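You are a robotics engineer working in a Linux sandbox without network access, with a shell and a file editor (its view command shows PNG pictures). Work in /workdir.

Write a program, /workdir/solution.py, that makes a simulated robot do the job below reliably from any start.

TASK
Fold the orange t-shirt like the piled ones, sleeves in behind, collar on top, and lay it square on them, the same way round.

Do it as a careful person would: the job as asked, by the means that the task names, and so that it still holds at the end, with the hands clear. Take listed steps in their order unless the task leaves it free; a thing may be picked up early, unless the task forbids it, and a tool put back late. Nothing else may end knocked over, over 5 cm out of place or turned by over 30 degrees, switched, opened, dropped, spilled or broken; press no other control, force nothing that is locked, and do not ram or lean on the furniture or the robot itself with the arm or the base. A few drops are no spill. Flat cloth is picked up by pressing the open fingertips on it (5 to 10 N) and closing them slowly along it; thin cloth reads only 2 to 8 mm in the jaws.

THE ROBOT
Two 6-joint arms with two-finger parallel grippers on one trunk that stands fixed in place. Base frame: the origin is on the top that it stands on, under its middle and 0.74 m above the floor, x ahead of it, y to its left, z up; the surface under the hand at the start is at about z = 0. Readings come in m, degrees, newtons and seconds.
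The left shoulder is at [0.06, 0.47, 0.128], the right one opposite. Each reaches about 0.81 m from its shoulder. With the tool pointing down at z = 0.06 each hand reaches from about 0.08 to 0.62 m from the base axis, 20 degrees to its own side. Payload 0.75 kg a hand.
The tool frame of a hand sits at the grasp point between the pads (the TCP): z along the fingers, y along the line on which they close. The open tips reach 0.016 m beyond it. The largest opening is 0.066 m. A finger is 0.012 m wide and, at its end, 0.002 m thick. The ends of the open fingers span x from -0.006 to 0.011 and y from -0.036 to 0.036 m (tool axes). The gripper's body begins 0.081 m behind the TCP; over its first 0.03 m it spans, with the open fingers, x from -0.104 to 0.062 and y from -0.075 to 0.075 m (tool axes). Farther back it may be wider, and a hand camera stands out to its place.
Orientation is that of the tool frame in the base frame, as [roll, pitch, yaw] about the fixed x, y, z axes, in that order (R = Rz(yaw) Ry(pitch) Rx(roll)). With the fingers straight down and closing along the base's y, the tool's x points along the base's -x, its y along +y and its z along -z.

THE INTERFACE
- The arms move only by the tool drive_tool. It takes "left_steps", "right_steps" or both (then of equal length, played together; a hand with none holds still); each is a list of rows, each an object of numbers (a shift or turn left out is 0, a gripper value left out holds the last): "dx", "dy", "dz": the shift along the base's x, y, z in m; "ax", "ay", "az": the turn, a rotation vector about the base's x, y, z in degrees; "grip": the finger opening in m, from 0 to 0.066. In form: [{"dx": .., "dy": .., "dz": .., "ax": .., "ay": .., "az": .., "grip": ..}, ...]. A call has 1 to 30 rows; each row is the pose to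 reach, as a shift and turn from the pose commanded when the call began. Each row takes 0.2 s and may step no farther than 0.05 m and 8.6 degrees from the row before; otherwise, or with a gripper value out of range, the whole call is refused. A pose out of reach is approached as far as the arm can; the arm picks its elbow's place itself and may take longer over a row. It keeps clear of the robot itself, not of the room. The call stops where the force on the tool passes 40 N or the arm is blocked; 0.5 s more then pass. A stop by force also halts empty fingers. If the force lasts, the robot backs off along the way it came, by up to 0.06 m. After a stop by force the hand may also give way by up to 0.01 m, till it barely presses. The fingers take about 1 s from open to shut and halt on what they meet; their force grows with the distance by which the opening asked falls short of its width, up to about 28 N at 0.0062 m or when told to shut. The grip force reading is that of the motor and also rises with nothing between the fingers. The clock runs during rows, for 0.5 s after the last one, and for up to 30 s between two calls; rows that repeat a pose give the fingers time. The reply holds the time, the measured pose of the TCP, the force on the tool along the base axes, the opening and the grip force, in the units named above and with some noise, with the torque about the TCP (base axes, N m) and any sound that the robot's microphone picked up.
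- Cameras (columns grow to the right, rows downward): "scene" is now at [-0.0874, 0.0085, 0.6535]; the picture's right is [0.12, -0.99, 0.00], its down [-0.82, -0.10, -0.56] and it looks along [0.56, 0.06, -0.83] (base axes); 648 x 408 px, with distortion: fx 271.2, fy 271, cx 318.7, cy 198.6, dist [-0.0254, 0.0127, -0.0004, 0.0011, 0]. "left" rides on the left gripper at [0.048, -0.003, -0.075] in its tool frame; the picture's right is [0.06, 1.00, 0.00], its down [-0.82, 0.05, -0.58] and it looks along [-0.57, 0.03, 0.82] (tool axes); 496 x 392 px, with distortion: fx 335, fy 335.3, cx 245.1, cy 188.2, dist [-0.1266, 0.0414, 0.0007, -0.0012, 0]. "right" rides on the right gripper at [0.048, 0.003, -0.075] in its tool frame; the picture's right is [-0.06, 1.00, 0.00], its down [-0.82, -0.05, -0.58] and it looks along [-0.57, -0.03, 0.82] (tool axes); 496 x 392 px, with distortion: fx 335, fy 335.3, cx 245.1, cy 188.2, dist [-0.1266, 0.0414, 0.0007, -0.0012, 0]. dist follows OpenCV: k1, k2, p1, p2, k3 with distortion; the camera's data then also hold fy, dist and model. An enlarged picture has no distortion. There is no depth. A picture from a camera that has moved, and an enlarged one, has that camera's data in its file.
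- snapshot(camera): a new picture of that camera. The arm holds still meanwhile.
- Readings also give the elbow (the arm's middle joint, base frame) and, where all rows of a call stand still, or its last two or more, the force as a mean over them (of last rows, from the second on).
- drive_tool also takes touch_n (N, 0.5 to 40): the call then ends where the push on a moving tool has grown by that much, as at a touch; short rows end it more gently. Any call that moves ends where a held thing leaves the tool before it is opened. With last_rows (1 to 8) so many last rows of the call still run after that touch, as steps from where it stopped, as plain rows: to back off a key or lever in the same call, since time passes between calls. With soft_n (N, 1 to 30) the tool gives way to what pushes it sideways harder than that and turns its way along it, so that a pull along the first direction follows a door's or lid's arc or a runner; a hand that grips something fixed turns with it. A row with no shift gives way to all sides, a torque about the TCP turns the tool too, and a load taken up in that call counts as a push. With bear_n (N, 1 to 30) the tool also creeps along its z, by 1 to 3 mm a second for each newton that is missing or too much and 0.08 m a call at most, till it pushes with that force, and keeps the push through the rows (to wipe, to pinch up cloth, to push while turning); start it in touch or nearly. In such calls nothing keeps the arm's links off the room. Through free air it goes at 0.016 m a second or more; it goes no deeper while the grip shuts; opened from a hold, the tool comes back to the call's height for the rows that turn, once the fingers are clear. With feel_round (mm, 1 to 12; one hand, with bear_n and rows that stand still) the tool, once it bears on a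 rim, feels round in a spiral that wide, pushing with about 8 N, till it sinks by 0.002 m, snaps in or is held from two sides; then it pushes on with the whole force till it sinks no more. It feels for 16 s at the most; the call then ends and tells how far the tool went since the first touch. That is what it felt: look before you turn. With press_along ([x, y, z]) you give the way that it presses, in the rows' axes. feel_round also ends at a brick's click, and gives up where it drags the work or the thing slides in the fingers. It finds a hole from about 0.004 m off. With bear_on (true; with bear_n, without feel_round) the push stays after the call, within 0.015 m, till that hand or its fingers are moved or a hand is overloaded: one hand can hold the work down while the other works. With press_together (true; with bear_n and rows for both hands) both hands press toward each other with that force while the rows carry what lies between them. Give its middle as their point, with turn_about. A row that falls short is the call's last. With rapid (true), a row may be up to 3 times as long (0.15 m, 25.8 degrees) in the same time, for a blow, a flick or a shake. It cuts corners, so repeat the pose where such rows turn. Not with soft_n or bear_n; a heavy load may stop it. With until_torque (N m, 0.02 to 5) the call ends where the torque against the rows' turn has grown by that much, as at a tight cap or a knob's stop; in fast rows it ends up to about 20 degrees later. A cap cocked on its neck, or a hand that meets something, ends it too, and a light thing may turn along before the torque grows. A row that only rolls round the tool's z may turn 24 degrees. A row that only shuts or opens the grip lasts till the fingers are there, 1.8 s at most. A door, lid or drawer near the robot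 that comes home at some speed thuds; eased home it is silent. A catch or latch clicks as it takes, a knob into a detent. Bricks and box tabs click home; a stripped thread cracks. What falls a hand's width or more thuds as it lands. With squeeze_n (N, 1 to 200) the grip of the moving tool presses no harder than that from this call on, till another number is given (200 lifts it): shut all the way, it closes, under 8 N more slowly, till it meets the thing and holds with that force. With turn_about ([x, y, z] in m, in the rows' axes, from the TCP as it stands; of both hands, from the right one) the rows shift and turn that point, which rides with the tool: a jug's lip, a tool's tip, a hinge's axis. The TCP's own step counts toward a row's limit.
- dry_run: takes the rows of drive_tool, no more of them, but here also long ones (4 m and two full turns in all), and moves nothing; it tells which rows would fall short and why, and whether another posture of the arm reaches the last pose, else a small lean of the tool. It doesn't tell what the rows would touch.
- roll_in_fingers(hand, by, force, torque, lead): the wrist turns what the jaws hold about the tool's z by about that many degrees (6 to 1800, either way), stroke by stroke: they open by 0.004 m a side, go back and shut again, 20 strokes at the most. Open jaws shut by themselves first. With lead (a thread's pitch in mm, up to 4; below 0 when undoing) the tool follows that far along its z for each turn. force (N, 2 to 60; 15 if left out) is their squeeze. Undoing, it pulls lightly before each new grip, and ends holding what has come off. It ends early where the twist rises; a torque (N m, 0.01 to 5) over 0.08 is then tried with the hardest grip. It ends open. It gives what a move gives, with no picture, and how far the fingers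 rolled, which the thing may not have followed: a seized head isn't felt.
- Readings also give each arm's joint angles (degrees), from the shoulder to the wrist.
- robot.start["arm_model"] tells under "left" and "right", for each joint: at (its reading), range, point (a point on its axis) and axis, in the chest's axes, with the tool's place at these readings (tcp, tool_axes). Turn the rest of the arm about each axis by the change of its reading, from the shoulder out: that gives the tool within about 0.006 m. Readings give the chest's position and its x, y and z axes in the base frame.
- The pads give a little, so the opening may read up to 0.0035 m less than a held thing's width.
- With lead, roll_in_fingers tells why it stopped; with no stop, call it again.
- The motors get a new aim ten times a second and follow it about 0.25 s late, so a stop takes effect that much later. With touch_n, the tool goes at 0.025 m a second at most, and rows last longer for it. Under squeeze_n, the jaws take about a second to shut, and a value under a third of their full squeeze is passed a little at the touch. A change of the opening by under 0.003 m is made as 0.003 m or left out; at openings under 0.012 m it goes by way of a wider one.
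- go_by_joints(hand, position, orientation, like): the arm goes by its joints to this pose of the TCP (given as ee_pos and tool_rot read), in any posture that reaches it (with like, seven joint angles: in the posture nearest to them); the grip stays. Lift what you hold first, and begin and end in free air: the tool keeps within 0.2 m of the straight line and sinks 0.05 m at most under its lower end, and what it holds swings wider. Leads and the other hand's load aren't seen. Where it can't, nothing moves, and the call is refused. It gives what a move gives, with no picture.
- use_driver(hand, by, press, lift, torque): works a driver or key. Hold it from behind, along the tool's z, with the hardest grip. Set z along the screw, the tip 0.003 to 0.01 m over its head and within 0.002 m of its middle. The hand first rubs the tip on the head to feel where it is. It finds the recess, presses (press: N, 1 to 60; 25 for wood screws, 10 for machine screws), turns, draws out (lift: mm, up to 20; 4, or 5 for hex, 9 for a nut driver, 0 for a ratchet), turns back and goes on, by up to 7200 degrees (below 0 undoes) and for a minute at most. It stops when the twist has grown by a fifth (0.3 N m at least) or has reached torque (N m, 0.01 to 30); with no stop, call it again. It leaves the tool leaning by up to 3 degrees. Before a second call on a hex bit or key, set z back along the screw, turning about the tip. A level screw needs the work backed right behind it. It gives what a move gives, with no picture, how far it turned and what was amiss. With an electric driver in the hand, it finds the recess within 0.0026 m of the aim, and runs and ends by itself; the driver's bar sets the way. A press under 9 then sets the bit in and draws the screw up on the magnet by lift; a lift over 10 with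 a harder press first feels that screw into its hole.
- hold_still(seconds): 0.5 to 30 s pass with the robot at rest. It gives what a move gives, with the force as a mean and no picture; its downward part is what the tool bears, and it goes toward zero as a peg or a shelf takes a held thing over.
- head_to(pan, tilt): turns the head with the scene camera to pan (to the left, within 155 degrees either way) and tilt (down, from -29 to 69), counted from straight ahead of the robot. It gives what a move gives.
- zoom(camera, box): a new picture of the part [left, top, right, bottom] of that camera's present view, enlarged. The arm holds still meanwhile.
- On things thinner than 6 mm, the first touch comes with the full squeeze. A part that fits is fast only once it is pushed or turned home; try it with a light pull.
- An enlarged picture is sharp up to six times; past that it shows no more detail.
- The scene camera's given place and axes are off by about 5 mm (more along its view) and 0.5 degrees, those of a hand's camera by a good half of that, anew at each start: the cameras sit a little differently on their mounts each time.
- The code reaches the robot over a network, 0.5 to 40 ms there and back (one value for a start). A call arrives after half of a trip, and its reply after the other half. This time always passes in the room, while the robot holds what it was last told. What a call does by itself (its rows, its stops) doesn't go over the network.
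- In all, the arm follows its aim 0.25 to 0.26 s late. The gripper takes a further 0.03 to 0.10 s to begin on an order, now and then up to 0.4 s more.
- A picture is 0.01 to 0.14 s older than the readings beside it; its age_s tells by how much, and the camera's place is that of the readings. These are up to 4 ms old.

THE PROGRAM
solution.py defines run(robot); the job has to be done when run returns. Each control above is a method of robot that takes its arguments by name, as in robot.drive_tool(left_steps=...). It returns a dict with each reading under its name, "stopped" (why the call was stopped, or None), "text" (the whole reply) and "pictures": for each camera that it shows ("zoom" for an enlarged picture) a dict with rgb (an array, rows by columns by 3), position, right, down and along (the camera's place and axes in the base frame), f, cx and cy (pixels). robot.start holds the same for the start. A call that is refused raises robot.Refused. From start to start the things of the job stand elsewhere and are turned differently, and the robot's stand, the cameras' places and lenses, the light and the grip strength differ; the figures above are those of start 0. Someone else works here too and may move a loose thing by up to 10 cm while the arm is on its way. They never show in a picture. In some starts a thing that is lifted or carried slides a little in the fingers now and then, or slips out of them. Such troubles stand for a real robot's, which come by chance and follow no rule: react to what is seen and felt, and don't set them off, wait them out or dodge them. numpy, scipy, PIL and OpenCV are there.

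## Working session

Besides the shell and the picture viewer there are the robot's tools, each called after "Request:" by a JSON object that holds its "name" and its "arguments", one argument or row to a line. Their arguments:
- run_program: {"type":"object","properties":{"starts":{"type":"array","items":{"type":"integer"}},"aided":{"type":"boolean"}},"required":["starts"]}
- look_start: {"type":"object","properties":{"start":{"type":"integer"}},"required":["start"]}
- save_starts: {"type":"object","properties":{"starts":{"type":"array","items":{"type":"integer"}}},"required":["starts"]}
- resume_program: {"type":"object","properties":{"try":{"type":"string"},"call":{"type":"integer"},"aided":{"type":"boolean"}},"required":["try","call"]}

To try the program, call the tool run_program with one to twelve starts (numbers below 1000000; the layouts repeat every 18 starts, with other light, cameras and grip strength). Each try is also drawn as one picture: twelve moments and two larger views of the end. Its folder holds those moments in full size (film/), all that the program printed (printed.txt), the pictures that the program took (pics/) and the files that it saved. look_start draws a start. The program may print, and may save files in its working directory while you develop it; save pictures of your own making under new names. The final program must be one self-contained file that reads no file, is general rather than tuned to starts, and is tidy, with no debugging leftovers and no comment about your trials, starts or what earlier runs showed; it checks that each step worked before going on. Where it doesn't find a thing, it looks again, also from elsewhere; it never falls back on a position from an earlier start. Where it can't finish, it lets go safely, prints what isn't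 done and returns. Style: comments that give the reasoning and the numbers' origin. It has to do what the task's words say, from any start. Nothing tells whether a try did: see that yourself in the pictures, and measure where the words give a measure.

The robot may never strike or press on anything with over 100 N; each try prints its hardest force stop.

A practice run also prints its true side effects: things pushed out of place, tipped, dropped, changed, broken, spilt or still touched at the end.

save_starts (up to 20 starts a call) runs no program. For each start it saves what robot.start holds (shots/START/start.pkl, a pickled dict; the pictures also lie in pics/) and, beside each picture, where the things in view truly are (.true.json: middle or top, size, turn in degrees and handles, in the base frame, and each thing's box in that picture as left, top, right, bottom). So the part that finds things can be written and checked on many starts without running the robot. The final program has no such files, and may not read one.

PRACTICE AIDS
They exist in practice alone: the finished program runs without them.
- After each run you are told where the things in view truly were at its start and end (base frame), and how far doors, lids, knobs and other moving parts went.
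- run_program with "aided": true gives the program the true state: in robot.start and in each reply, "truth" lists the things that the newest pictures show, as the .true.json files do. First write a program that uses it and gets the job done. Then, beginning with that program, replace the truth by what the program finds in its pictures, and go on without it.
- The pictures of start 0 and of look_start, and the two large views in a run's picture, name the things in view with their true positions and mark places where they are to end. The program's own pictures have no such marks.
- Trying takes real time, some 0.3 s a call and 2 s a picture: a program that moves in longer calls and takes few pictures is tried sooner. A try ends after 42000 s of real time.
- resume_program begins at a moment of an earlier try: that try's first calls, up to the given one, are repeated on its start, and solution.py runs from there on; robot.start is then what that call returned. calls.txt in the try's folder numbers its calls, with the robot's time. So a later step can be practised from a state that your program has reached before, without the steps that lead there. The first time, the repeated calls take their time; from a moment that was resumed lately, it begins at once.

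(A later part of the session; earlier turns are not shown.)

Request:
{"name": "run_program", "arguments": {
  "starts": [19,29,30,31,33,35,36,38,40,42,44,46],
  "aided": true
}}

```text
start 19: the program ran to its end; ended at 349 s after 259 calls; force stops 0; side effects: none; picture: runs/015_start19/film.png
truly, at the start (base frame, m): work t-shirt middle [0.359, -0.02, 0.007], its own corners (two of the hem, then the upper outer ends) [[0.499, 0.163, 0.002], [0.356, -0.313, 0.002], [0.373, -0.365, 0.008], [0.509, 0.335, 0.018]], the middle of its top edge [0.309, 0.012, 0.01], 45% lying open
truly, at the end (base frame, m): work t-shirt middle [0.364, -0.642, 0.05], its own corners (two of the hem, then the upper outer ends) [[0.468, -0.52, 0.045], [0.542, -0.686, 0.043], [0.468, -0.627, 0.044], [0.395, -0.52, 0.055]], the middle of its top edge [0.52, -0.56, 0.041], 31% lying open; folded work t-shirt middle [0.377, -0.634, 0.029], turned -62.0 degrees; folded work t-shirt middle [0.39, -0.646, 0.009], turned -65.0 degrees

start 29: the simulator could not run this start; take another

start 30: the program ran to its end; ended at 77 s after 65 calls; force stops 0; side effects: none; picture: runs/015_start30/film.png
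truly, at the start (base frame, m): work t-shirt middle [0.364, 0.026, 0.007], its own corners (two of the hem, then the upper outer ends) [[0.54, 0.175, 0.002], [0.299, -0.26, 0.002], [0.304, -0.314, 0.008], [0.586, 0.341, 0.018]], the middle of its top edge [0.322, 0.067, 0.01], 46% lying open
truly, at the end (base frame, m): work t-shirt middle [0.308, 0.056, 0.007], its own corners (two of the hem, then the upper outer ends) [[0.481, -0.305, 0.002], [0.288, -0.288, 0.018], [0.324, 0.265, 0.026], [0.557, 0.169, 0.001]], the middle of its top edge [0.26, 0.362, 0.002], 61% lying open; folded work t-shirt middle [0.368, -0.608, 0.029], turned -91.0 degrees; folded work t-shirt middle [0.385, -0.618, 0.009], turned -94.0 degrees

start 31: the program ran to its end; ended at 311 s after 234 calls; force stops 0; side effects: none; picture: runs/015_start31/film.png
truly, at the start (base frame, m): work t-shirt middle [0.364, -0.03, 0.007], its own corners (two of the hem, then the upper outer ends) [[0.559, 0.093, 0.002], [0.259, -0.304, 0.002], [0.257, -0.358, 0.008], [0.627, 0.25, 0.018]], the middle of its top edge [0.328, 0.017, 0.01], 46% lying open
truly, at the end (base frame, m): work t-shirt middle [0.362, -0.652, 0.052], its own corners (two of the hem, then the upper outer ends) [[0.484, -0.598, 0.049], [0.511, -0.801, 0.038], [0.472, -0.674, 0.045], [0.427, -0.597, 0.054]], the middle of its top edge [0.537, -0.6, 0.041], 30% lying open; folded work t-shirt middle [0.379, -0.653, 0.029], turned -87.0 degrees; folded work t-shirt middle [0.4, -0.66, 0.009], turned -90.0 degrees

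start 33: the program ran to its end; ended at 71 s after 61 calls; force stops 1, the hardest at 40 N; side effects: none; picture: runs/015_start33/film.png
truly, at the start (base frame, m): work t-shirt middle [0.378, -0.024, 0.007], its own corners (two of the hem, then the upper outer ends) [[0.462, 0.191, 0.002], [0.457, -0.307, 0.002], [0.488, -0.352, 0.008], [0.423, 0.358, 0.018]], the middle of its top edge [0.321, -0.008, 0.01], 46% lying open
truly, at the end (base frame, m): work t-shirt middle [0.307, 0.125, 0.013], its own corners (two of the hem, then the upper outer ends) [[0.414, -0.23, 0.003], [0.352, 0.098, 0.021], [0.389, 0.215, 0.018], [0.564, 0.188, 0.016]], the middle of its top edge [0.223, 0.338, 0.002], 43% lying open; folded work t-shirt middle [0.391, -0.625, 0.029], turned -106.0 degrees; folded work t-shirt middle [0.403, -0.629, 0.009], turned -109.0 degrees

start 35: the program ran to its end; ended at 279 s after 220 calls; force stops 0; side effects: none; picture: runs/015_start35/film.png
truly, at the start (base frame, m): work t-shirt middle [0.428, -0.031, 0.007], its own corners (two of the hem, then the upper outer ends) [[0.553, 0.163, 0.002], [0.449, -0.323, 0.002], [0.47, -0.373, 0.008], [0.549, 0.335, 0.018]], the middle of its top edge [0.376, -0.003, 0.01], 45% lying open; folded work t-shirt middle [0.344, -0.62, 0.029], turned -108.0 degrees
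truly, at the end (base frame, m): work t-shirt middle [0.335, -0.624, 0.053], its own corners (two of the hem, then the upper outer ends) [[0.489, -0.623, 0.054], [0.413, -0.77, 0.041], [0.417, -0.708, 0.045], [0.448, -0.568, 0.066]], the middle of its top edge [0.495, -0.705, 0.041], 30% lying open; folded work t-shirt middle [0.35, -0.633, 0.029], turned -115.0 degrees; folded work t-shirt middle [0.363, -0.629, 0.009], turned -115.0 degrees

start 36: the program ran to its end; ended at 288 s after 226 calls; force stops 0; side effects: none; picture: runs/015_start36/film.png
truly, at the start (base frame, m): work t-shirt middle [0.305, 0.002, 0.007], its own corners (two of the hem, then the upper outer ends) [[0.471, 0.162, 0.002], [0.259, -0.288, 0.002], [0.268, -0.342, 0.008], [0.506, 0.33, 0.018]], the middle of its top edge [0.261, 0.04, 0.01], 46% lying open
truly, at the end (base frame, m): work t-shirt middle [0.383, -0.582, 0.052], its own corners (two of the hem, then the upper outer ends) [[0.533, -0.55, 0.049], [0.466, -0.768, 0.036], [0.486, -0.632, 0.057], [0.488, -0.51, 0.059]], the middle of its top edge [0.548, -0.636, 0.041], 29% lying open; folded work t-shirt middle [0.392, -0.598, 0.029], turned -105.0 degrees; folded work t-shirt middle [0.411, -0.59, 0.009], turned -104.0 degrees

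start 38: the program ran to its end; ended at 68 s after 58 calls; force stops 0; side effects: none; picture: runs/015_start38/film.png
truly, at the start (base frame, m): work t-shirt middle [0.353, 0.044, 0.007], its own corners (two of the hem, then the upper outer ends) [[0.444, 0.255, 0.002], [0.422, -0.241, 0.002], [0.451, -0.287, 0.008], [0.412, 0.424, 0.018]], the middle of its top edge [0.297, 0.062, 0.01], 46% lying open
truly, at the end (base frame, m): work t-shirt middle [0.317, 0.102, 0.011], its own corners (two of the hem, then the upper outer ends) [[0.449, -0.243, 0.002], [0.372, 0.036, 0.027], [0.385, 0.237, 0.029], [0.567, 0.159, 0.001]], the middle of its top edge [0.252, 0.319, 0.002], 47% lying open; folded work t-shirt middle [0.439, -0.581, 0.029], turned -88.0 degrees; folded work t-shirt middle [0.456, -0.587, 0.009], turned -91.0 degrees

start 40: the program ran to its end; ended at 340 s after 254 calls; force stops 0; side effects: none; picture: runs/015_start40/film.png
truly, at the start (base frame, m): work t-shirt middle [0.375, 0.038, 0.007], its own corners (two of the hem, then the upper outer ends) [[0.514, 0.222, 0.002], [0.375, -0.256, 0.002], [0.392, -0.307, 0.008], [0.522, 0.393, 0.018]], the middle of its top edge [0.325, 0.069, 0.01], 45% lying open
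truly, at the end (base frame, m): work t-shirt middle [0.484, -0.519, 0.053], its own corners (two of the hem, then the upper outer ends) [[0.651, -0.474, 0.051], [0.58, -0.667, 0.041], [0.574, -0.57, 0.052], [0.527, -0.439, 0.048]], the middle of its top edge [0.644, -0.58, 0.041], 29% lying open; folded work t-shirt middle [0.493, -0.527, 0.029], turned -103.0 degrees; folded work t-shirt middle [0.507, -0.528, 0.009], turned -101.0 degrees

start 42: the program ran to its end; ended at 301 s after 237 calls; force stops 0; side effects: none; picture: runs/015_start42/film.png
truly, at the start (base frame, m): work t-shirt middle [0.389, 0.047, 0.007], its own corners (two of the hem, then the upper outer ends) [[0.567, 0.191, 0.002], [0.317, -0.238, 0.002], [0.321, -0.292, 0.008], [0.618, 0.356, 0.018]], the middle of its top edge [0.348, 0.089, 0.01], 46% lying open
truly, at the end (base frame, m): work t-shirt middle [0.435, -0.554, 0.052], its own corners (two of the hem, then the upper outer ends) [[0.578, -0.497, 0.049], [0.577, -0.707, 0.051], [0.544, -0.615, 0.056], [0.506, -0.521, 0.05]], the middle of its top edge [0.61, -0.531, 0.041], 30% lying open; folded work t-shirt middle [0.454, -0.568, 0.029], turned -93.0 degrees; folded work t-shirt middle [0.471, -0.562, 0.009], turned -93.0 degrees

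start 44: the program ran to its end; ended at 287 s after 219 calls; force stops 0; side effects: none; picture: runs/015_start44/film.png
truly, at the start (base frame, m): work t-shirt middle [0.433, -0.028, 0.007], its own corners (two of the hem, then the upper outer ends) [[0.519, 0.186, 0.002], [0.509, -0.311, 0.002], [0.54, -0.356, 0.008], [0.482, 0.354, 0.018]], the middle of its top edge [0.377, -0.011, 0.01], 46% lying open
truly, at the end (base frame, m): work t-shirt middle [0.401, -0.616, 0.052], its own corners (two of the hem, then the upper outer ends) [[0.537, -0.549, 0.048], [0.554, -0.739, 0.033], [0.516, -0.63, 0.048], [0.483, -0.522, 0.053]], the middle of its top edge [0.578, -0.622, 0.041], 29% lying open; folded work t-shirt middle [0.415, -0.601, 0.029], turned -85.0 degrees; folded work t-shirt middle [0.434, -0.59, 0.009], turned -86.0 degrees

start 46: the program ran to its end; ended at 300 s after 228 calls; force stops 0; side effects: none; picture: runs/015_start46/film.png
truly, at the start (base frame, m): work t-shirt middle [0.364, 0.006, 0.007], its own corners (two of the hem, then the upper outer ends) [[0.551, 0.14, 0.002], [0.276, -0.274, 0.002], [0.277, -0.329, 0.008], [0.61, 0.301, 0.018]], the middle of its top edge [0.325, 0.05, 0.01], 46% lying open
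truly, at the end (base frame, m): work t-shirt middle [0.411, -0.601, 0.052], its own corners (two of the hem, then the upper outer ends) [[0.565, -0.536, 0.051], [0.523, -0.727, 0.044], [0.506, -0.661, 0.055], [0.5, -0.524, 0.054]], the middle of its top edge [0.592, -0.605, 0.041], 30% lying open; folded work t-shirt middle [0.432, -0.589, 0.029], turned -96.0 degrees; folded work t-shirt middle [0.447, -0.588, 0.009], turned -94.0 degrees
```

```bash
cd /workdir; ls runs | grep ^015; python dev/ph.py 015 all 310 'first_side.carry' scene - 0,1,2,3 1; cp view/g.png view/g1.png; for s in 19 30 31 33 35 36 38 40 42 44 46; do echo "== $s $(head -1 runs/015_start$s/log.txt)"; grep -E "^Shape|  more|sleeve sticks|MISSED|AGAIN|Not done|MOVED|stopped in" runs/015_start$s/log.txt | sed 's/np.float64//g; s/Frame([^)]*)//; s/array//g' | python3 -c "
import sys,re
for l in sys.stdin:
    print('  ',re.sub(r'(\d\.\d{3})\d+',r'\1',l.rstrip())[:150])
" | uniq; done
```

```text
015_start19
015_start29
015_start30
015_start31
015_start33
015_start35
015_start36
015_start38
015_start40
015_start42
015_start44
015_start46
== 19 {'s': 0.125, 'taut': 0.015, 'extra': 0.03}
     more {'left': 0.03, 'right': 0.0} [0.023 0.368]
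   Shape  length 0.662 widths 0.368 0.360 collar->low 0.110 ->high 0.258 notch 0.018 area 0.244
   Shape  length 0.681 widths 0.353 0.355 collar->low 0.117 ->high 0.236 notch 0.018 area 0.247
     sleeve sticks out 0.003 at 0.036
   Shape  length 0.681 widths 0.353 0.355 collar->low 0.121 ->high 0.232 notch 0.018 area 0.247
     more {'left': 0.034, 'right': 0.018} [0.004 0.272]
   Shape  length 0.680 widths 0.264 0.268 collar->low 0.124 ->high 0.140 notch 0.018 area 0.178
   Shape  length 0.668 widths 0.265 0.267 collar->low 0.104 ->high 0.160 notch 0.011 area 0.177
   Shape  length 0.669 widths 0.265 0.268 collar->low 0.112 ->high 0.153 notch 0.011 area 0.177
   Shape  length 0.341 widths 0.265 0.313 collar->low 0.128 ->high 0.137 notch 0.018 area 0.094
   Shape  length 0.338 widths 0.270 0.312 collar->low 0.123 ->high 0.147 notch 0.018 area 0.094
   Shape  length 0.338 widths 0.270 0.312 collar->low 0.123 ->high 0.147 notch 0.017 area 0.094
== 30 {}
     more {'left': 0.02, 'right': 0.02} None
   Shape  length 0.590 widths 0.280 0.345 collar->low 0.093 ->high 0.186 notch 0.020 area 0.192
   Shape  length 0.685 widths 0.286 0.306 collar->low 0.110 ->high 0.176 notch 0.019 area 0.213
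   Not done: the shirt is not folded and on the pile; the shirt does not lie flat.
== 31 {'droop': 0.09, 'lift': 0.03}
     more {'left': 0.02, 'right': 0.0} [0.006 0.373]
   Shape  length 0.638 widths 0.341 0.384 collar->low 0.129 ->high 0.212 notch 0.017 area 0.234
   Shape  length 0.686 widths 0.340 0.373 collar->low 0.127 ->high 0.213 notch 0.014 area 0.250
     sleeve sticks out -0.0 at 0.689
   Shape  length 0.686 widths 0.340 0.373 collar->low 0.127 ->high 0.212 notch 0.014 area 0.250
     more {'left': 0.081, 'right': 0.055} [0.034 0.308]
   Shape  length 0.682 widths 0.261 0.271 collar->low 0.129 ->high 0.132 notch 0.015 area 0.175
   Shape  length 0.671 widths 0.266 0.269 collar->low 0.128 ->high 0.137 notch 0.013 area 0.175
   Shape  length 0.671 widths 0.266 0.269 collar->low 0.128 ->high 0.138 notch 0.013 area 0.175
   Shape  length 0.353 widths 0.243 0.310 collar->low 0.130 ->high 0.113 notch 0.014 area 0.094
   Shape  length 0.349 widths 0.247 0.313 collar->low 0.136 ->high 0.111 notch 0.015 area 0.093
== 33 {'taut': 0.015}
    43 first_side.carry       t=56.0 (3058s) L [169 250 318] Fz -4.8 w 3.1/32 | R [ 195 -282  246] Fz 1.5 w 2.2/32 stopped in row 17 (left hand): the for
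     more {'left': 0.02, 'right': 0.02} None
   Shape  length 0.403 widths 0.328 0.218 collar->low 0.095 ->high 0.233 notch 0.019 area 0.145
   Not done: the shirt is not folded and on the pile; the shirt does not lie flat.
== 35 {'droop': 0.09, 'lift': 0.03, 'taut': 0.015}
     more {'left': 0.02, 'right': 0.0} [0.008    0.368]
   Shape  length 0.659 widths 0.366 0.364 collar->low 0.114 ->high 0.252 notch 0.019 area 0.244
   Shape  length 0.684 widths 0.356 0.357 collar->low 0.115 ->high 0.241 notch 0.017 area 0.250
     sleeve sticks out 0.008 at 0.045
   Shape  length 0.684 widths 0.356 0.357 collar->low 0.115 ->high 0.241 notch 0.017 area 0.250
     MISSED ['right']
     more {'left': 0.029, 'right': 0.0} [0.024 0.267]
   Shape  length 0.681 widths 0.260 0.254 collar->low 0.122 ->high 0.138 notch 0.018 area 0.172
   Shape  length 0.656 widths 0.259 0.248 collar->low 0.106 ->high 0.153 notch 0.013 area 0.167
   Shape  length 0.656 widths 0.259 0.249 collar->low 0.102 ->high 0.157 notch 0.013 area 0.167
   Shape  length 0.346 widths 0.254 0.278 collar->low 0.124 ->high 0.131 notch 0.019 area 0.089
   Shape  length 0.343 widths 0.257 0.280 collar->low 0.125 ->high 0.132 notch 0.018 area 0.088
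== 36 {'s': 0.145, 'taut': 0.01, 'yaw': -60, 'deep': 0.032}
     more {'left': 0.02, 'right': 0.0} [-0.021  0.367]
   Shape  length 0.640 widths 0.359 0.372 collar->low 0.106 ->high 0.253 notch 0.020 area 0.241
   Shape  length 0.678 widths 0.339 0.363 collar->low 0.107 ->high 0.232 notch 0.020 area 0.247
     sleeve sticks out -0.0 at 0.684
   Shape  length 0.677 widths 0.341 0.362 collar->low 0.104 ->high 0.238 notch 0.019 area 0.247
     more {'left': 0.047, 'right': 0.026} [-0.006  0.269  ]
   Shape  length 0.675 widths 0.248 0.271 collar->low 0.111 ->high 0.137 notch 0.017 area 0.172
   Shape  length 0.679 widths 0.251 0.267 collar->low 0.109 ->high 0.142 notch 0.019 area 0.173
   Shape  length 0.678 widths 0.251 0.267 collar->low 0.109 ->high 0.142 notch 0.019 area 0.173
   Shape  length 0.342 widths 0.258 0.286 collar->low 0.117 ->high 0.140 notch 0.018 area 0.089
   Shape  length 0.337 widths 0.266 0.286 collar->low 0.119 ->high 0.147 notch 0.018 area 0.089
== 38 {'yaw': -60, 'extra': 0.03, 'deep': 0.04}
     more {'left': 0.03, 'right': 0.02} None
   Shape  length 0.500 widths 0.349 0.246 collar->low 0.117 ->high 0.232 notch 0.020 area 0.168
   Not done: the shirt is not folded and on the pile; the shirt does not lie flat.
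== 40 {'droop': 0.02, 'taut': 0.01, 'deep': 0.032}
     more {'left': 0.02, 'right': 0.0} [0.016 0.374   ]
   Shape  length 0.673 widths 0.376 0.369 collar->low 0.123 ->high 0.253 notch 0.019 area 0.259
   Shape  length 0.690 widths 0.367 0.362 collar->low 0.120 ->high 0.247 notch 0.020 area 0.261
     sleeve sticks out 0.007 at 0.071
   Shape  length 0.690 widths 0.367 0.362 collar->low 0.120 ->high 0.247 notch 0.020 area 0.261
     more {'left': 0.044, 'right': 0.029} [0.002 0.276]
   Shape  length 0.686 widths 0.258 0.270 collar->low 0.121 ->high 0.137 notch 0.018 area 0.179
   Shape  length 0.681 widths 0.260 0.270 collar->low 0.126 ->high 0.134 notch 0.020 area 0.178
   Shape  length 0.681 widths 0.260 0.269 collar->low 0.126 ->high 0.134 notch 0.020 area 0.178
   Shape  length 0.347 widths 0.272 0.284 collar->low 0.127 ->high 0.144 notch 0.019 area 0.092
   Shape  length 0.344 widths 0.275 0.285 collar->low 0.129 ->high 0.146 notch 0.019 area 0.092
   Shape  length 0.343 widths 0.275 0.285 collar->low 0.129 ->high 0.146 notch 0.018 area 0.092
== 42 {'s': 0.125, 'extra': 0.01, 'yaw': -60}
     more {'left': 0.01, 'right': 0.036} [-0.093  0.371]
   Shape  length 0.601 widths 0.321 0.393 collar->low 0.168 ->high 0.153 notch 0.019 area 0.227
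   Shape  length 0.676 widths 0.332 0.370 collar->low 0.154 ->high 0.177 notch 0.018 area 0.245
   Shape  length 0.681 widths 0.335 0.364 collar->low 0.148 ->high 0.187 notch 0.017 area 0.248
     sleeve sticks out -0.0 at 0.692
   Shape  length 0.680 widths 0.335 0.364 collar->low 0.148 ->high 0.187 notch 0.018 area 0.248
     more {'left': 0.078, 'right': 0.055} [0.029 0.308]
   Shape  length 0.677 widths 0.271 0.270 collar->low 0.146 ->high 0.125 notch 0.018 area 0.180
   Shape  length 0.685 widths 0.278 0.267 collar->low 0.150 ->high 0.128 notch 0.020 area 0.182
   Shape  length 0.348 widths 0.262 0.309 collar->low 0.155 ->high 0.107 notch 0.018 area 0.095
   Shape  length 0.345 widths 0.266 0.313 collar->low 0.157 ->high 0.109 notch 0.019 area 0.096
   Shape  length 0.346 widths 0.266 0.313 collar->low 0.157 ->high 0.109 notch 0.019 area 0.096
== 44 {'taut': 0.025, 'droop': 0.07, 'lift': 0.015, 'deep': 0.04}
     more {'left': 0.02, 'right': 0.0} [-0.042      0.357]
   Shape  length 0.652 widths 0.351 0.366 collar->low 0.095 ->high 0.256 notch 0.019 area 0.244
   Shape  length 0.672 widths 0.334 0.362 collar->low 0.079 ->high 0.255 notch 0.020 area 0.246
   Shape  length 0.687 widths 0.335 0.360 collar->low 0.094 ->high 0.241 notch 0.019 area 0.250
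     sleeve sticks out 0.001 at 0.042
   Shape  length 0.687 widths 0.336 0.360 collar->low 0.094 ->high 0.242 notch 0.019 area 0.250
     more {'left': 0.057, 'right': 0.039} [-0.019  0.268]
   Shape  length 0.686 widths 0.250 0.268 collar->low 0.103 ->high 0.147 notch 0.018 area 0.175
   Shape  length 0.649 widths 0.252 0.266 collar->low 0.145 ->high 0.107 notch 0.018 area 0.166
   Shape  length 0.648 widths 0.252 0.266 collar->low 0.149 ->high 0.103 notch 0.017 area 0.166
   Shape  length 0.355 widths 0.264 0.275 collar->low 0.116 ->high 0.149 notch 0.019 area 0.092
   Shape  length 0.347 widths 0.267 0.275 collar->low 0.117 ->high 0.150 notch 0.018 area 0.090
   Shape  length 0.347 widths 0.267 0.275 collar->low 0.117 ->high 0.149 notch 0.018 area 0.090
== 46 {'s': 0.13, 'taut': 0.01, 'droop': 0.07, 'lift': 0.015, 'extra': 0.03, 'deep': 0.032}
     more {'left': 0.03, 'right': 0.0} [0.040 0.385]
   Shape  length 0.675 widths 0.386 0.372 collar->low 0.128 ->high 0.258 notch 0.020 area 0.254
   Shape  length 0.693 widths 0.387 0.368 collar->low 0.128 ->high 0.259 notch 0.018 area 0.259
     sleeve sticks out 0.024 at 0.055
   Shape  length 0.693 widths 0.387 0.368 collar->low 0.128 ->high 0.259 notch 0.018 area 0.259
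     more {'left': 0.063, 'right': 0.028} [0.028 0.291]
   Shape  length 0.690 widths 0.256 0.265 collar->low 0.137 ->high 0.119 notch 0.017 area 0.178
   Shape  length 0.691 widths 0.260 0.267 collar->low 0.139 ->high 0.121 notch 0.019 area 0.180
   Shape  length 0.692 widths 0.260 0.267 collar->low 0.139 ->high 0.121 notch 0.020 area 0.180
   Shape  length 0.357 widths 0.265 0.285 collar->low 0.133 ->high 0.132 notch 0.018 area 0.094
   Shape  length 0.353 widths 0.268 0.289 collar->low 0.135 ->high 0.133 notch 0.019 area 0.094
   Shape  length 0.354 widths 0.267 0.289 collar->low 0.134 ->high 0.133 notch 0.019 area 0.095
```

View /workdir/view/g1.png

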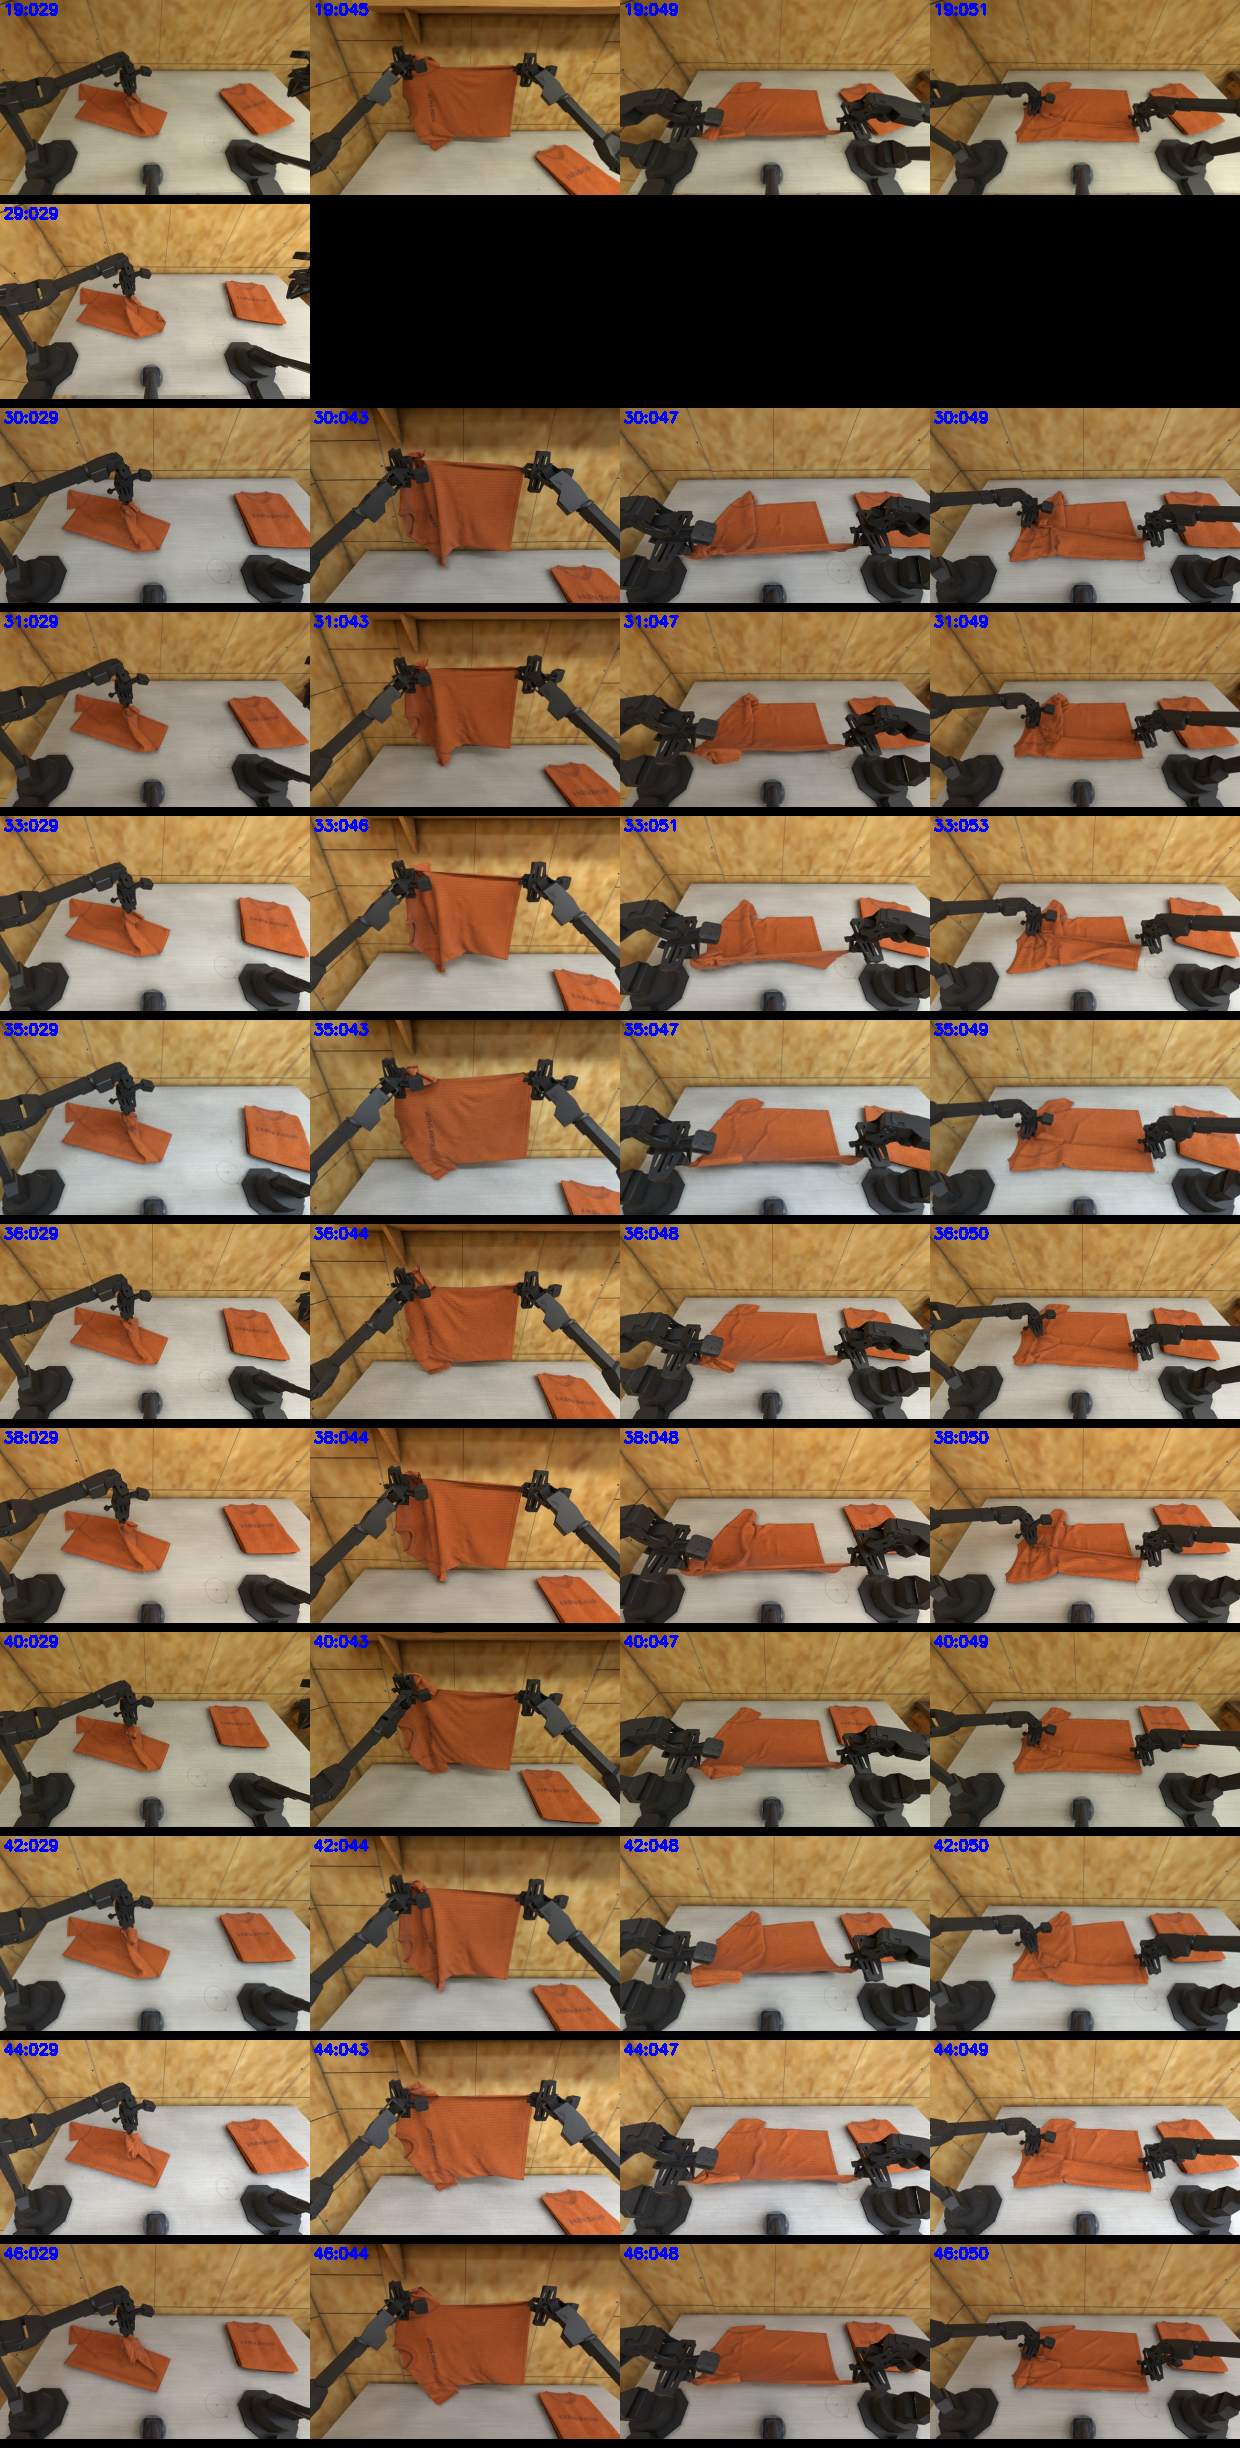

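```bash
cd /workdir; for s in 19 29 30 31 33 35 36 38 40 42 44 46; do echo "== $s"; sed -n '1,/first_side.release/p' runs/015_start$s/log.txt | sed -n '/grasp.aim/,$p' | grep -E "far |aim (l|r)|first_side.(grasp|carry).*w [0-9]\.|MISSED" | cut -c1-150 | sed 's/t=.*s)//' | head -12; done; tail -5 runs/015_start29/log.txt | cut -c1-200; python dev/ph.py 015 all 300 'grasp' left - 0,1,2 2
```

```text
== 19
  far left 0.071 -0.004
  aim left near 0.001 tilt -0.6 along None
 24 first_side.grasp        L [ 347 -108   21] Fz 7.2 w 3.5/33 
 26 first_side.carry        L [329 110 188] Fz 0.3 w 3.5/33 
  far right 0.027 -0.008
  aim right near 0.001 tilt -0.6 along 0.022
 36 first_side.grasp        R [323 -86  17] Fz 7.9 w 2.2/33 
 38 first_side.carry        L [569 246 616] Fz -2.1 w 2.9/34 | R [ 567 -285  567] Fz -2.3 w 2.2/32 
 42 first_side.carry        L [100 254 237] Fz -0.6 w 2.6/33 | R [ 144 -300  170] Fz 1.0 w 2.2/32 
 44 first_side.carry        L [314 245  45] Fz 0.7 w 2.6/33 | R [ 231 -287   40] Fz 1.7 w 2.2/33 
 46 first_side.carry        L [341 244  29] Fz 0.7 w 2.6/32 | R [ 232 -286   34] Fz 1.0 w 2.2/33 
== 29
  far left None 0.013
  aim left near -0.0 tilt 0.0 along None
 24 first_side.grasp        L [ 336 -109   20] Fz 8.7 w 3.0/33 
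 26 first_side.carry        L [329 109 191] Fz 0.0 w 3.0/33 
  far right 0.007 -0.01
  aim right near -0.008 tilt 4.6 along -0.002
== 30
  far left 0.041 -0.008
  aim left near 0.004 tilt -2.3 along None
 24 first_side.grasp        L [342 -98  19] Fz 7.4 w 3.2/25 
 26 first_side.carry        L [329 115 189] Fz -2.0 w 3.2/25 
  far right 0.027 -0.001
  aim right near -0.002 tilt 1.1 along 0.024
 35 first_side.grasp        R [325 -78  14] Fz 11.0 w 3.2/25 
 37 first_side.carry        L [562 219 615] Fz -3.9 w 3.2/25 | R [ 559 -265  568] Fz -3.8 w 2.8/25 
 41 first_side.carry        L [100 250 249] Fz -1.3 w 2.8/25 | R [ 147 -299  172] Fz 1.6 w 2.4/25 
 43 first_side.carry        L [316 234  49] Fz 0.3 w 2.8/25 | R [ 232 -286   39] Fz 1.0 w 2.4/25 
 45 first_side.carry        L [338 235  30] Fz 2.4 w 2.8/24 | R [ 247 -288   31] Fz -0.1 w 2.4/25 
== 31
  far left 0.054 -0.006
  aim left near 0.005 tilt -2.9 along 0.049
 24 first_side.grasp        L [ 338 -103   19] Fz 6.7 w 3.8/26 
 26 first_side.carry        L [329 119 191] Fz -0.2 w 3.7/25 
  far right 0.032 0.013
  aim right near -0.004 tilt 2.3 along 0.015
 35 first_side.grasp        R [323 -89  16] Fz 7.5 w 2.2/25 
 37 first_side.carry        L [561 215 608] Fz -2.3 w 3.4/25 | R [ 562 -267  594] Fz -3.0 w 2.2/25 
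 41 first_side.carry        L [104 258 248] Fz 0.2 w 2.9/25 | R [ 147 -305  169] Fz 0.3 w 2.1/24 
 43 first_side.carry        L [318 238  45] Fz 0.9 w 2.9/25 | R [ 230 -284   42] Fz 1.7 w 2.1/25 
 45 first_side.carry        L [342 237  30] Fz 0.7 w 2.9/25 | R [ 231 -284   34] Fz 2.4 w 2.1/25 
== 33
  far left 0.029 -0.016
  aim left near 0.003 tilt -1.7 along 0.051
 24 first_side.grasp        L [356 -86  16] Fz 7.5 w 3.6/32 
 26 first_side.carry        L [333 112 185] Fz -1.5 w 3.6/32 
  far right 0.013 -0.015
  aim right near 0.003 tilt -1.7 along 0.018
 36 first_side.grasp        R [328 -81  20] Fz 5.8 w 2.4/32 
 39 first_side.carry        L [567 214 603] Fz 1.3 w 3.4/32 | R [ 563 -270  572] Fz -2.0 w 2.2/32 
 43 first_side.carry        L [169 250 318] Fz -4.8 w 3.1/32 | R [ 195 -282  246] Fz 1.5 w 2.2/32 stopped in row 17 (left hand): the for
 44 first_side.carry        L [109 244 242] Fz -2.3 w 3.1/33 | R [ 150 -292  163] Fz 4.3 w 2.2/32 
 46 first_side.carry        L [311 227  48] Fz 1.6 w 3.2/31 | R [ 238 -287   39] Fz 1.3 w 2.2/33 
 48 first_side.carry        L [336 231  32] Fz 2.2 w 3.2/32 | R [ 248 -286   31] Fz 0.1 w 2.2/33 
== 35
  far left 0.051 -0.005
  aim left near -0.001 tilt 0.6 along 0.049
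 24 first_side.grasp        L [ 361 -114   19] Fz 7.8 w 3.4/20 
 26 first_side.carry        L [338 107 188] Fz -0.6 w 3.4/20 
  far right 0.005 -0.017
  aim right near 0.005 tilt -2.9 along 0.021
 35 first_side.grasp        R [325 -79  23] Fz 8.5 w 2.3/20 
 37 first_side.carry        L [567 238 611] Fz -2.9 w 3.4/20 | R [ 567 -288  597] Fz -4.2 w 2.3/20 
 41 first_side.carry        L [ 98 249 247] Fz 0.1 w 3.0/21 | R [ 143 -298  167] Fz 0.4 w 2.3/20 
 43 first_side.carry        L [321 238  46] Fz 0.9 w 3.0/20 | R [ 229 -285   41] Fz 0.3 w 2.3/20 
 45 first_side.carry        L [340 238  31] Fz 0.7 w 3.0/20 | R [ 231 -286   34] Fz 0.9 w 2.3/20 
== 36
  far left 0.052 -0.001
  aim left near -0.004 tilt 2.3 along 0.051
 24 first_side.grasp        L [ 355 -128   22] Fz 8.4 w 2.6/33 
 26 first_side.carry        L [325 114 191] Fz -0.5 w 2.6/33 
  far right 0.02 0.017
  aim right near -0.004 tilt 2.3 along 0.027
 36 first_side.grasp        R [318 -97  20] Fz 6.7 w 2.2/33 
 38 first_side.carry        L [569 231 628] Fz -2.5 w 2.2/34 | R [ 567 -287  573] Fz 0.8 w 2.2/32 
 42 first_side.carry        L [ 88 240 254] Fz 1.4 w 2.2/33 | R [ 144 -293  165] Fz 1.7 w 2.2/33 
 44 first_side.carry        L [334 233  48] Fz 0.4 w 2.2/33 | R [ 229 -285   42] Fz 1.5 w 2.2/33 
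 46 first_side.carry        L [346 232  30] Fz 3.0 w 2.2/33 | R [ 232 -286   34] Fz 1.4 w 2.2/33 
== 38
  far left 0.059 -0.0
  aim left near 0.005 tilt -2.9 along None
 24 first_side.grasp        L [ 339 -112   19] Fz 8.6 w 3.1/32 
 26 first_side.carry        L [328 116 189] Fz 0.5 w 2.7/32 
  far right 0.022 0.009
  aim right near -0.002 tilt 1.1 along 0.021
 36 first_side.grasp        R [319 -87  16] Fz 8.1 w 2.4/32 
 38 first_side.carry        L [563 213 617] Fz -3.3 w 2.7/32 | R [ 560 -262  570] Fz -3.6 w 2.4/32 
 42 first_side.carry        L [103 250 253] Fz -1.7 w 2.4/32 | R [ 146 -295  174] Fz 3.2 w 2.0/32 
 44 first_side.carry        L [311 234  46] Fz 1.5 w 2.4/32 | R [ 234 -289   38] Fz 1.9 w 2.0/32 
 46 first_side.carry        L [349 233  31] Fz 1.1 w 2.4/32 | R [ 248 -289   31] Fz 0.7 w 2.0/32 
== 40
  far left None 0.007
  aim left near -0.0 tilt 0.0 along None
 24 first_side.grasp        L [ 344 -121   26] Fz 8.6 w 3.8/28 
 26 first_side.carry        L [329 106 189] Fz 0.3 w 3.5/28 
  far right 0.01 0.001
  aim right near 0.003 tilt -1.7 along 0.014
 35 first_side.grasp        R [314 -97  20] Fz 7.7 w 2.3/28 
 37 first_side.carry        L [572 239 649] Fz -2.6 w 3.2/28 | R [ 566 -285  571] Fz -2.5 w 2.3/28 
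 41 first_side.carry        L [ 95 246 247] Fz 1.0 w 2.9/27 | R [ 145 -295  165] Fz -0.4 w 2.0/28 
 43 first_side.carry        L [320 238  43] Fz 0.3 w 2.9/28 | R [ 230 -285   43] Fz 0.5 w 2.0/28 
 45 first_side.carry        L [340 237  31] Fz 2.1 w 2.9/28 | R [ 231 -285   34] Fz 1.0 w 2.0/28 
== 42
  far left None 0.018
  aim left near -0.007 tilt 4.0 along None
 24 first_side.grasp        L [ 339 -105   25] Fz 8.4 w 2.0/33 
 26 first_side.carry        L [332 115 191] Fz 0.0 w 2.0/33 
  far right 0.003 0.008
  aim right near 0.003 tilt -1.7 along 0.026
 36 first_side.grasp        R [305 -93  19] Fz 7.1 w 2.0/33 
 38 first_side.carry        L [564 228 609] Fz -2.9 w 2.0/32 | R [ 563 -265  569] Fz -2.6 w 2.0/33 
 42 first_side.carry        L [104 259 242] Fz 0.1 w 2.0/33 | R [ 149 -304  169] Fz 1.2 w 1.7/33 
 44 first_side.carry        L [313 243  47] Fz 1.5 w 2.0/33 | R [ 229 -285   42] Fz 1.0 w 1.7/33 
 46 first_side.carry        L [321 245  30] Fz 0.6 w 2.0/33 | R [ 264 -288   31] Fz 0.6 w 1.7/33 
== 44
  far left 0.045 -0.001
  aim left near 0.002 tilt -1.1 along 0.042
 24 first_side.grasp        L [ 345 -109   19] Fz 8.3 w 2.3/26 
 26 first_side.carry        L [334 108 186] Fz 0.1 w 2.3/26 
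  far right 0.005 -0.013
  aim right near -0.003 tilt 1.7 along 0.017
 35 first_side.grasp        R [318 -68  17] Fz 9.7 w 2.3/26 
 37 first_side.carry        L [565 238 616] Fz -1.8 w 2.3/26 | R [ 565 -290  584] Fz -3.2 w 2.3/26 
 41 first_side.carry        L [ 97 256 247] Fz 0.8 w 2.3/26 | R [ 144 -305  168] Fz 2.2 w 2.3/26 
 43 first_side.carry        L [322 241  46] Fz 0.4 w 2.3/26 | R [ 229 -287   39] Fz 1.8 w 2.3/26 
 45 first_side.carry        L [340 239  30] Fz 1.1 w 2.3/26 | R [ 231 -287   34] Fz 0.5 w 2.3/26 
== 46
  far left 0.076 0.011
  aim left near -0.004 tilt 2.3 along 0.055
 24 first_side.grasp        L [ 345 -118   24] Fz 8.5 w 2.6/24 
 26 first_side.carry        L [330 114 192] Fz 0.3 w 2.6/24 
  far right 0.033 -0.007
  aim right near -0.0 tilt 0.0 along 0.008
 36 first_side.grasp        R [326 -79  14] Fz 6.8 w 2.6/25 
 38 first_side.carry        L [567 241 612] Fz -3.2 w 2.2/23 | R [ 564 -286  584] Fz -3.1 w 2.6/24 
 42 first_side.carry        L [ 98 249 244] Fz 0.3 w 2.2/24 | R [ 145 -297  169] Fz 0.7 w 2.2/24 
 44 first_side.carry        L [319 241  45] Fz 1.7 w 2.2/24 | R [ 231 -284   42] Fz 1.3 w 2.2/24 
 46 first_side.carry        L [346 241  30] Fz -0.4 w 2.2/24 | R [ 231 -285   33] Fz 2.1 w 2.2/24 
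 31   [right]
  aim right near -0.008 tilt 4.6 along -0.002
 32 first_side.grasp       t=37.0 (1472s) R [311 -65  42] Fz 0.4 w 39.5/0 
 33 first_side.grasp       t=38.0 (1550s) R [312 -61  22] Fz 1.6 w 39.5/0 
 34 grasp.bear             t=39.3 (1688s) R [315 -57  19] Fz 7.4 w 39.5/0 
```

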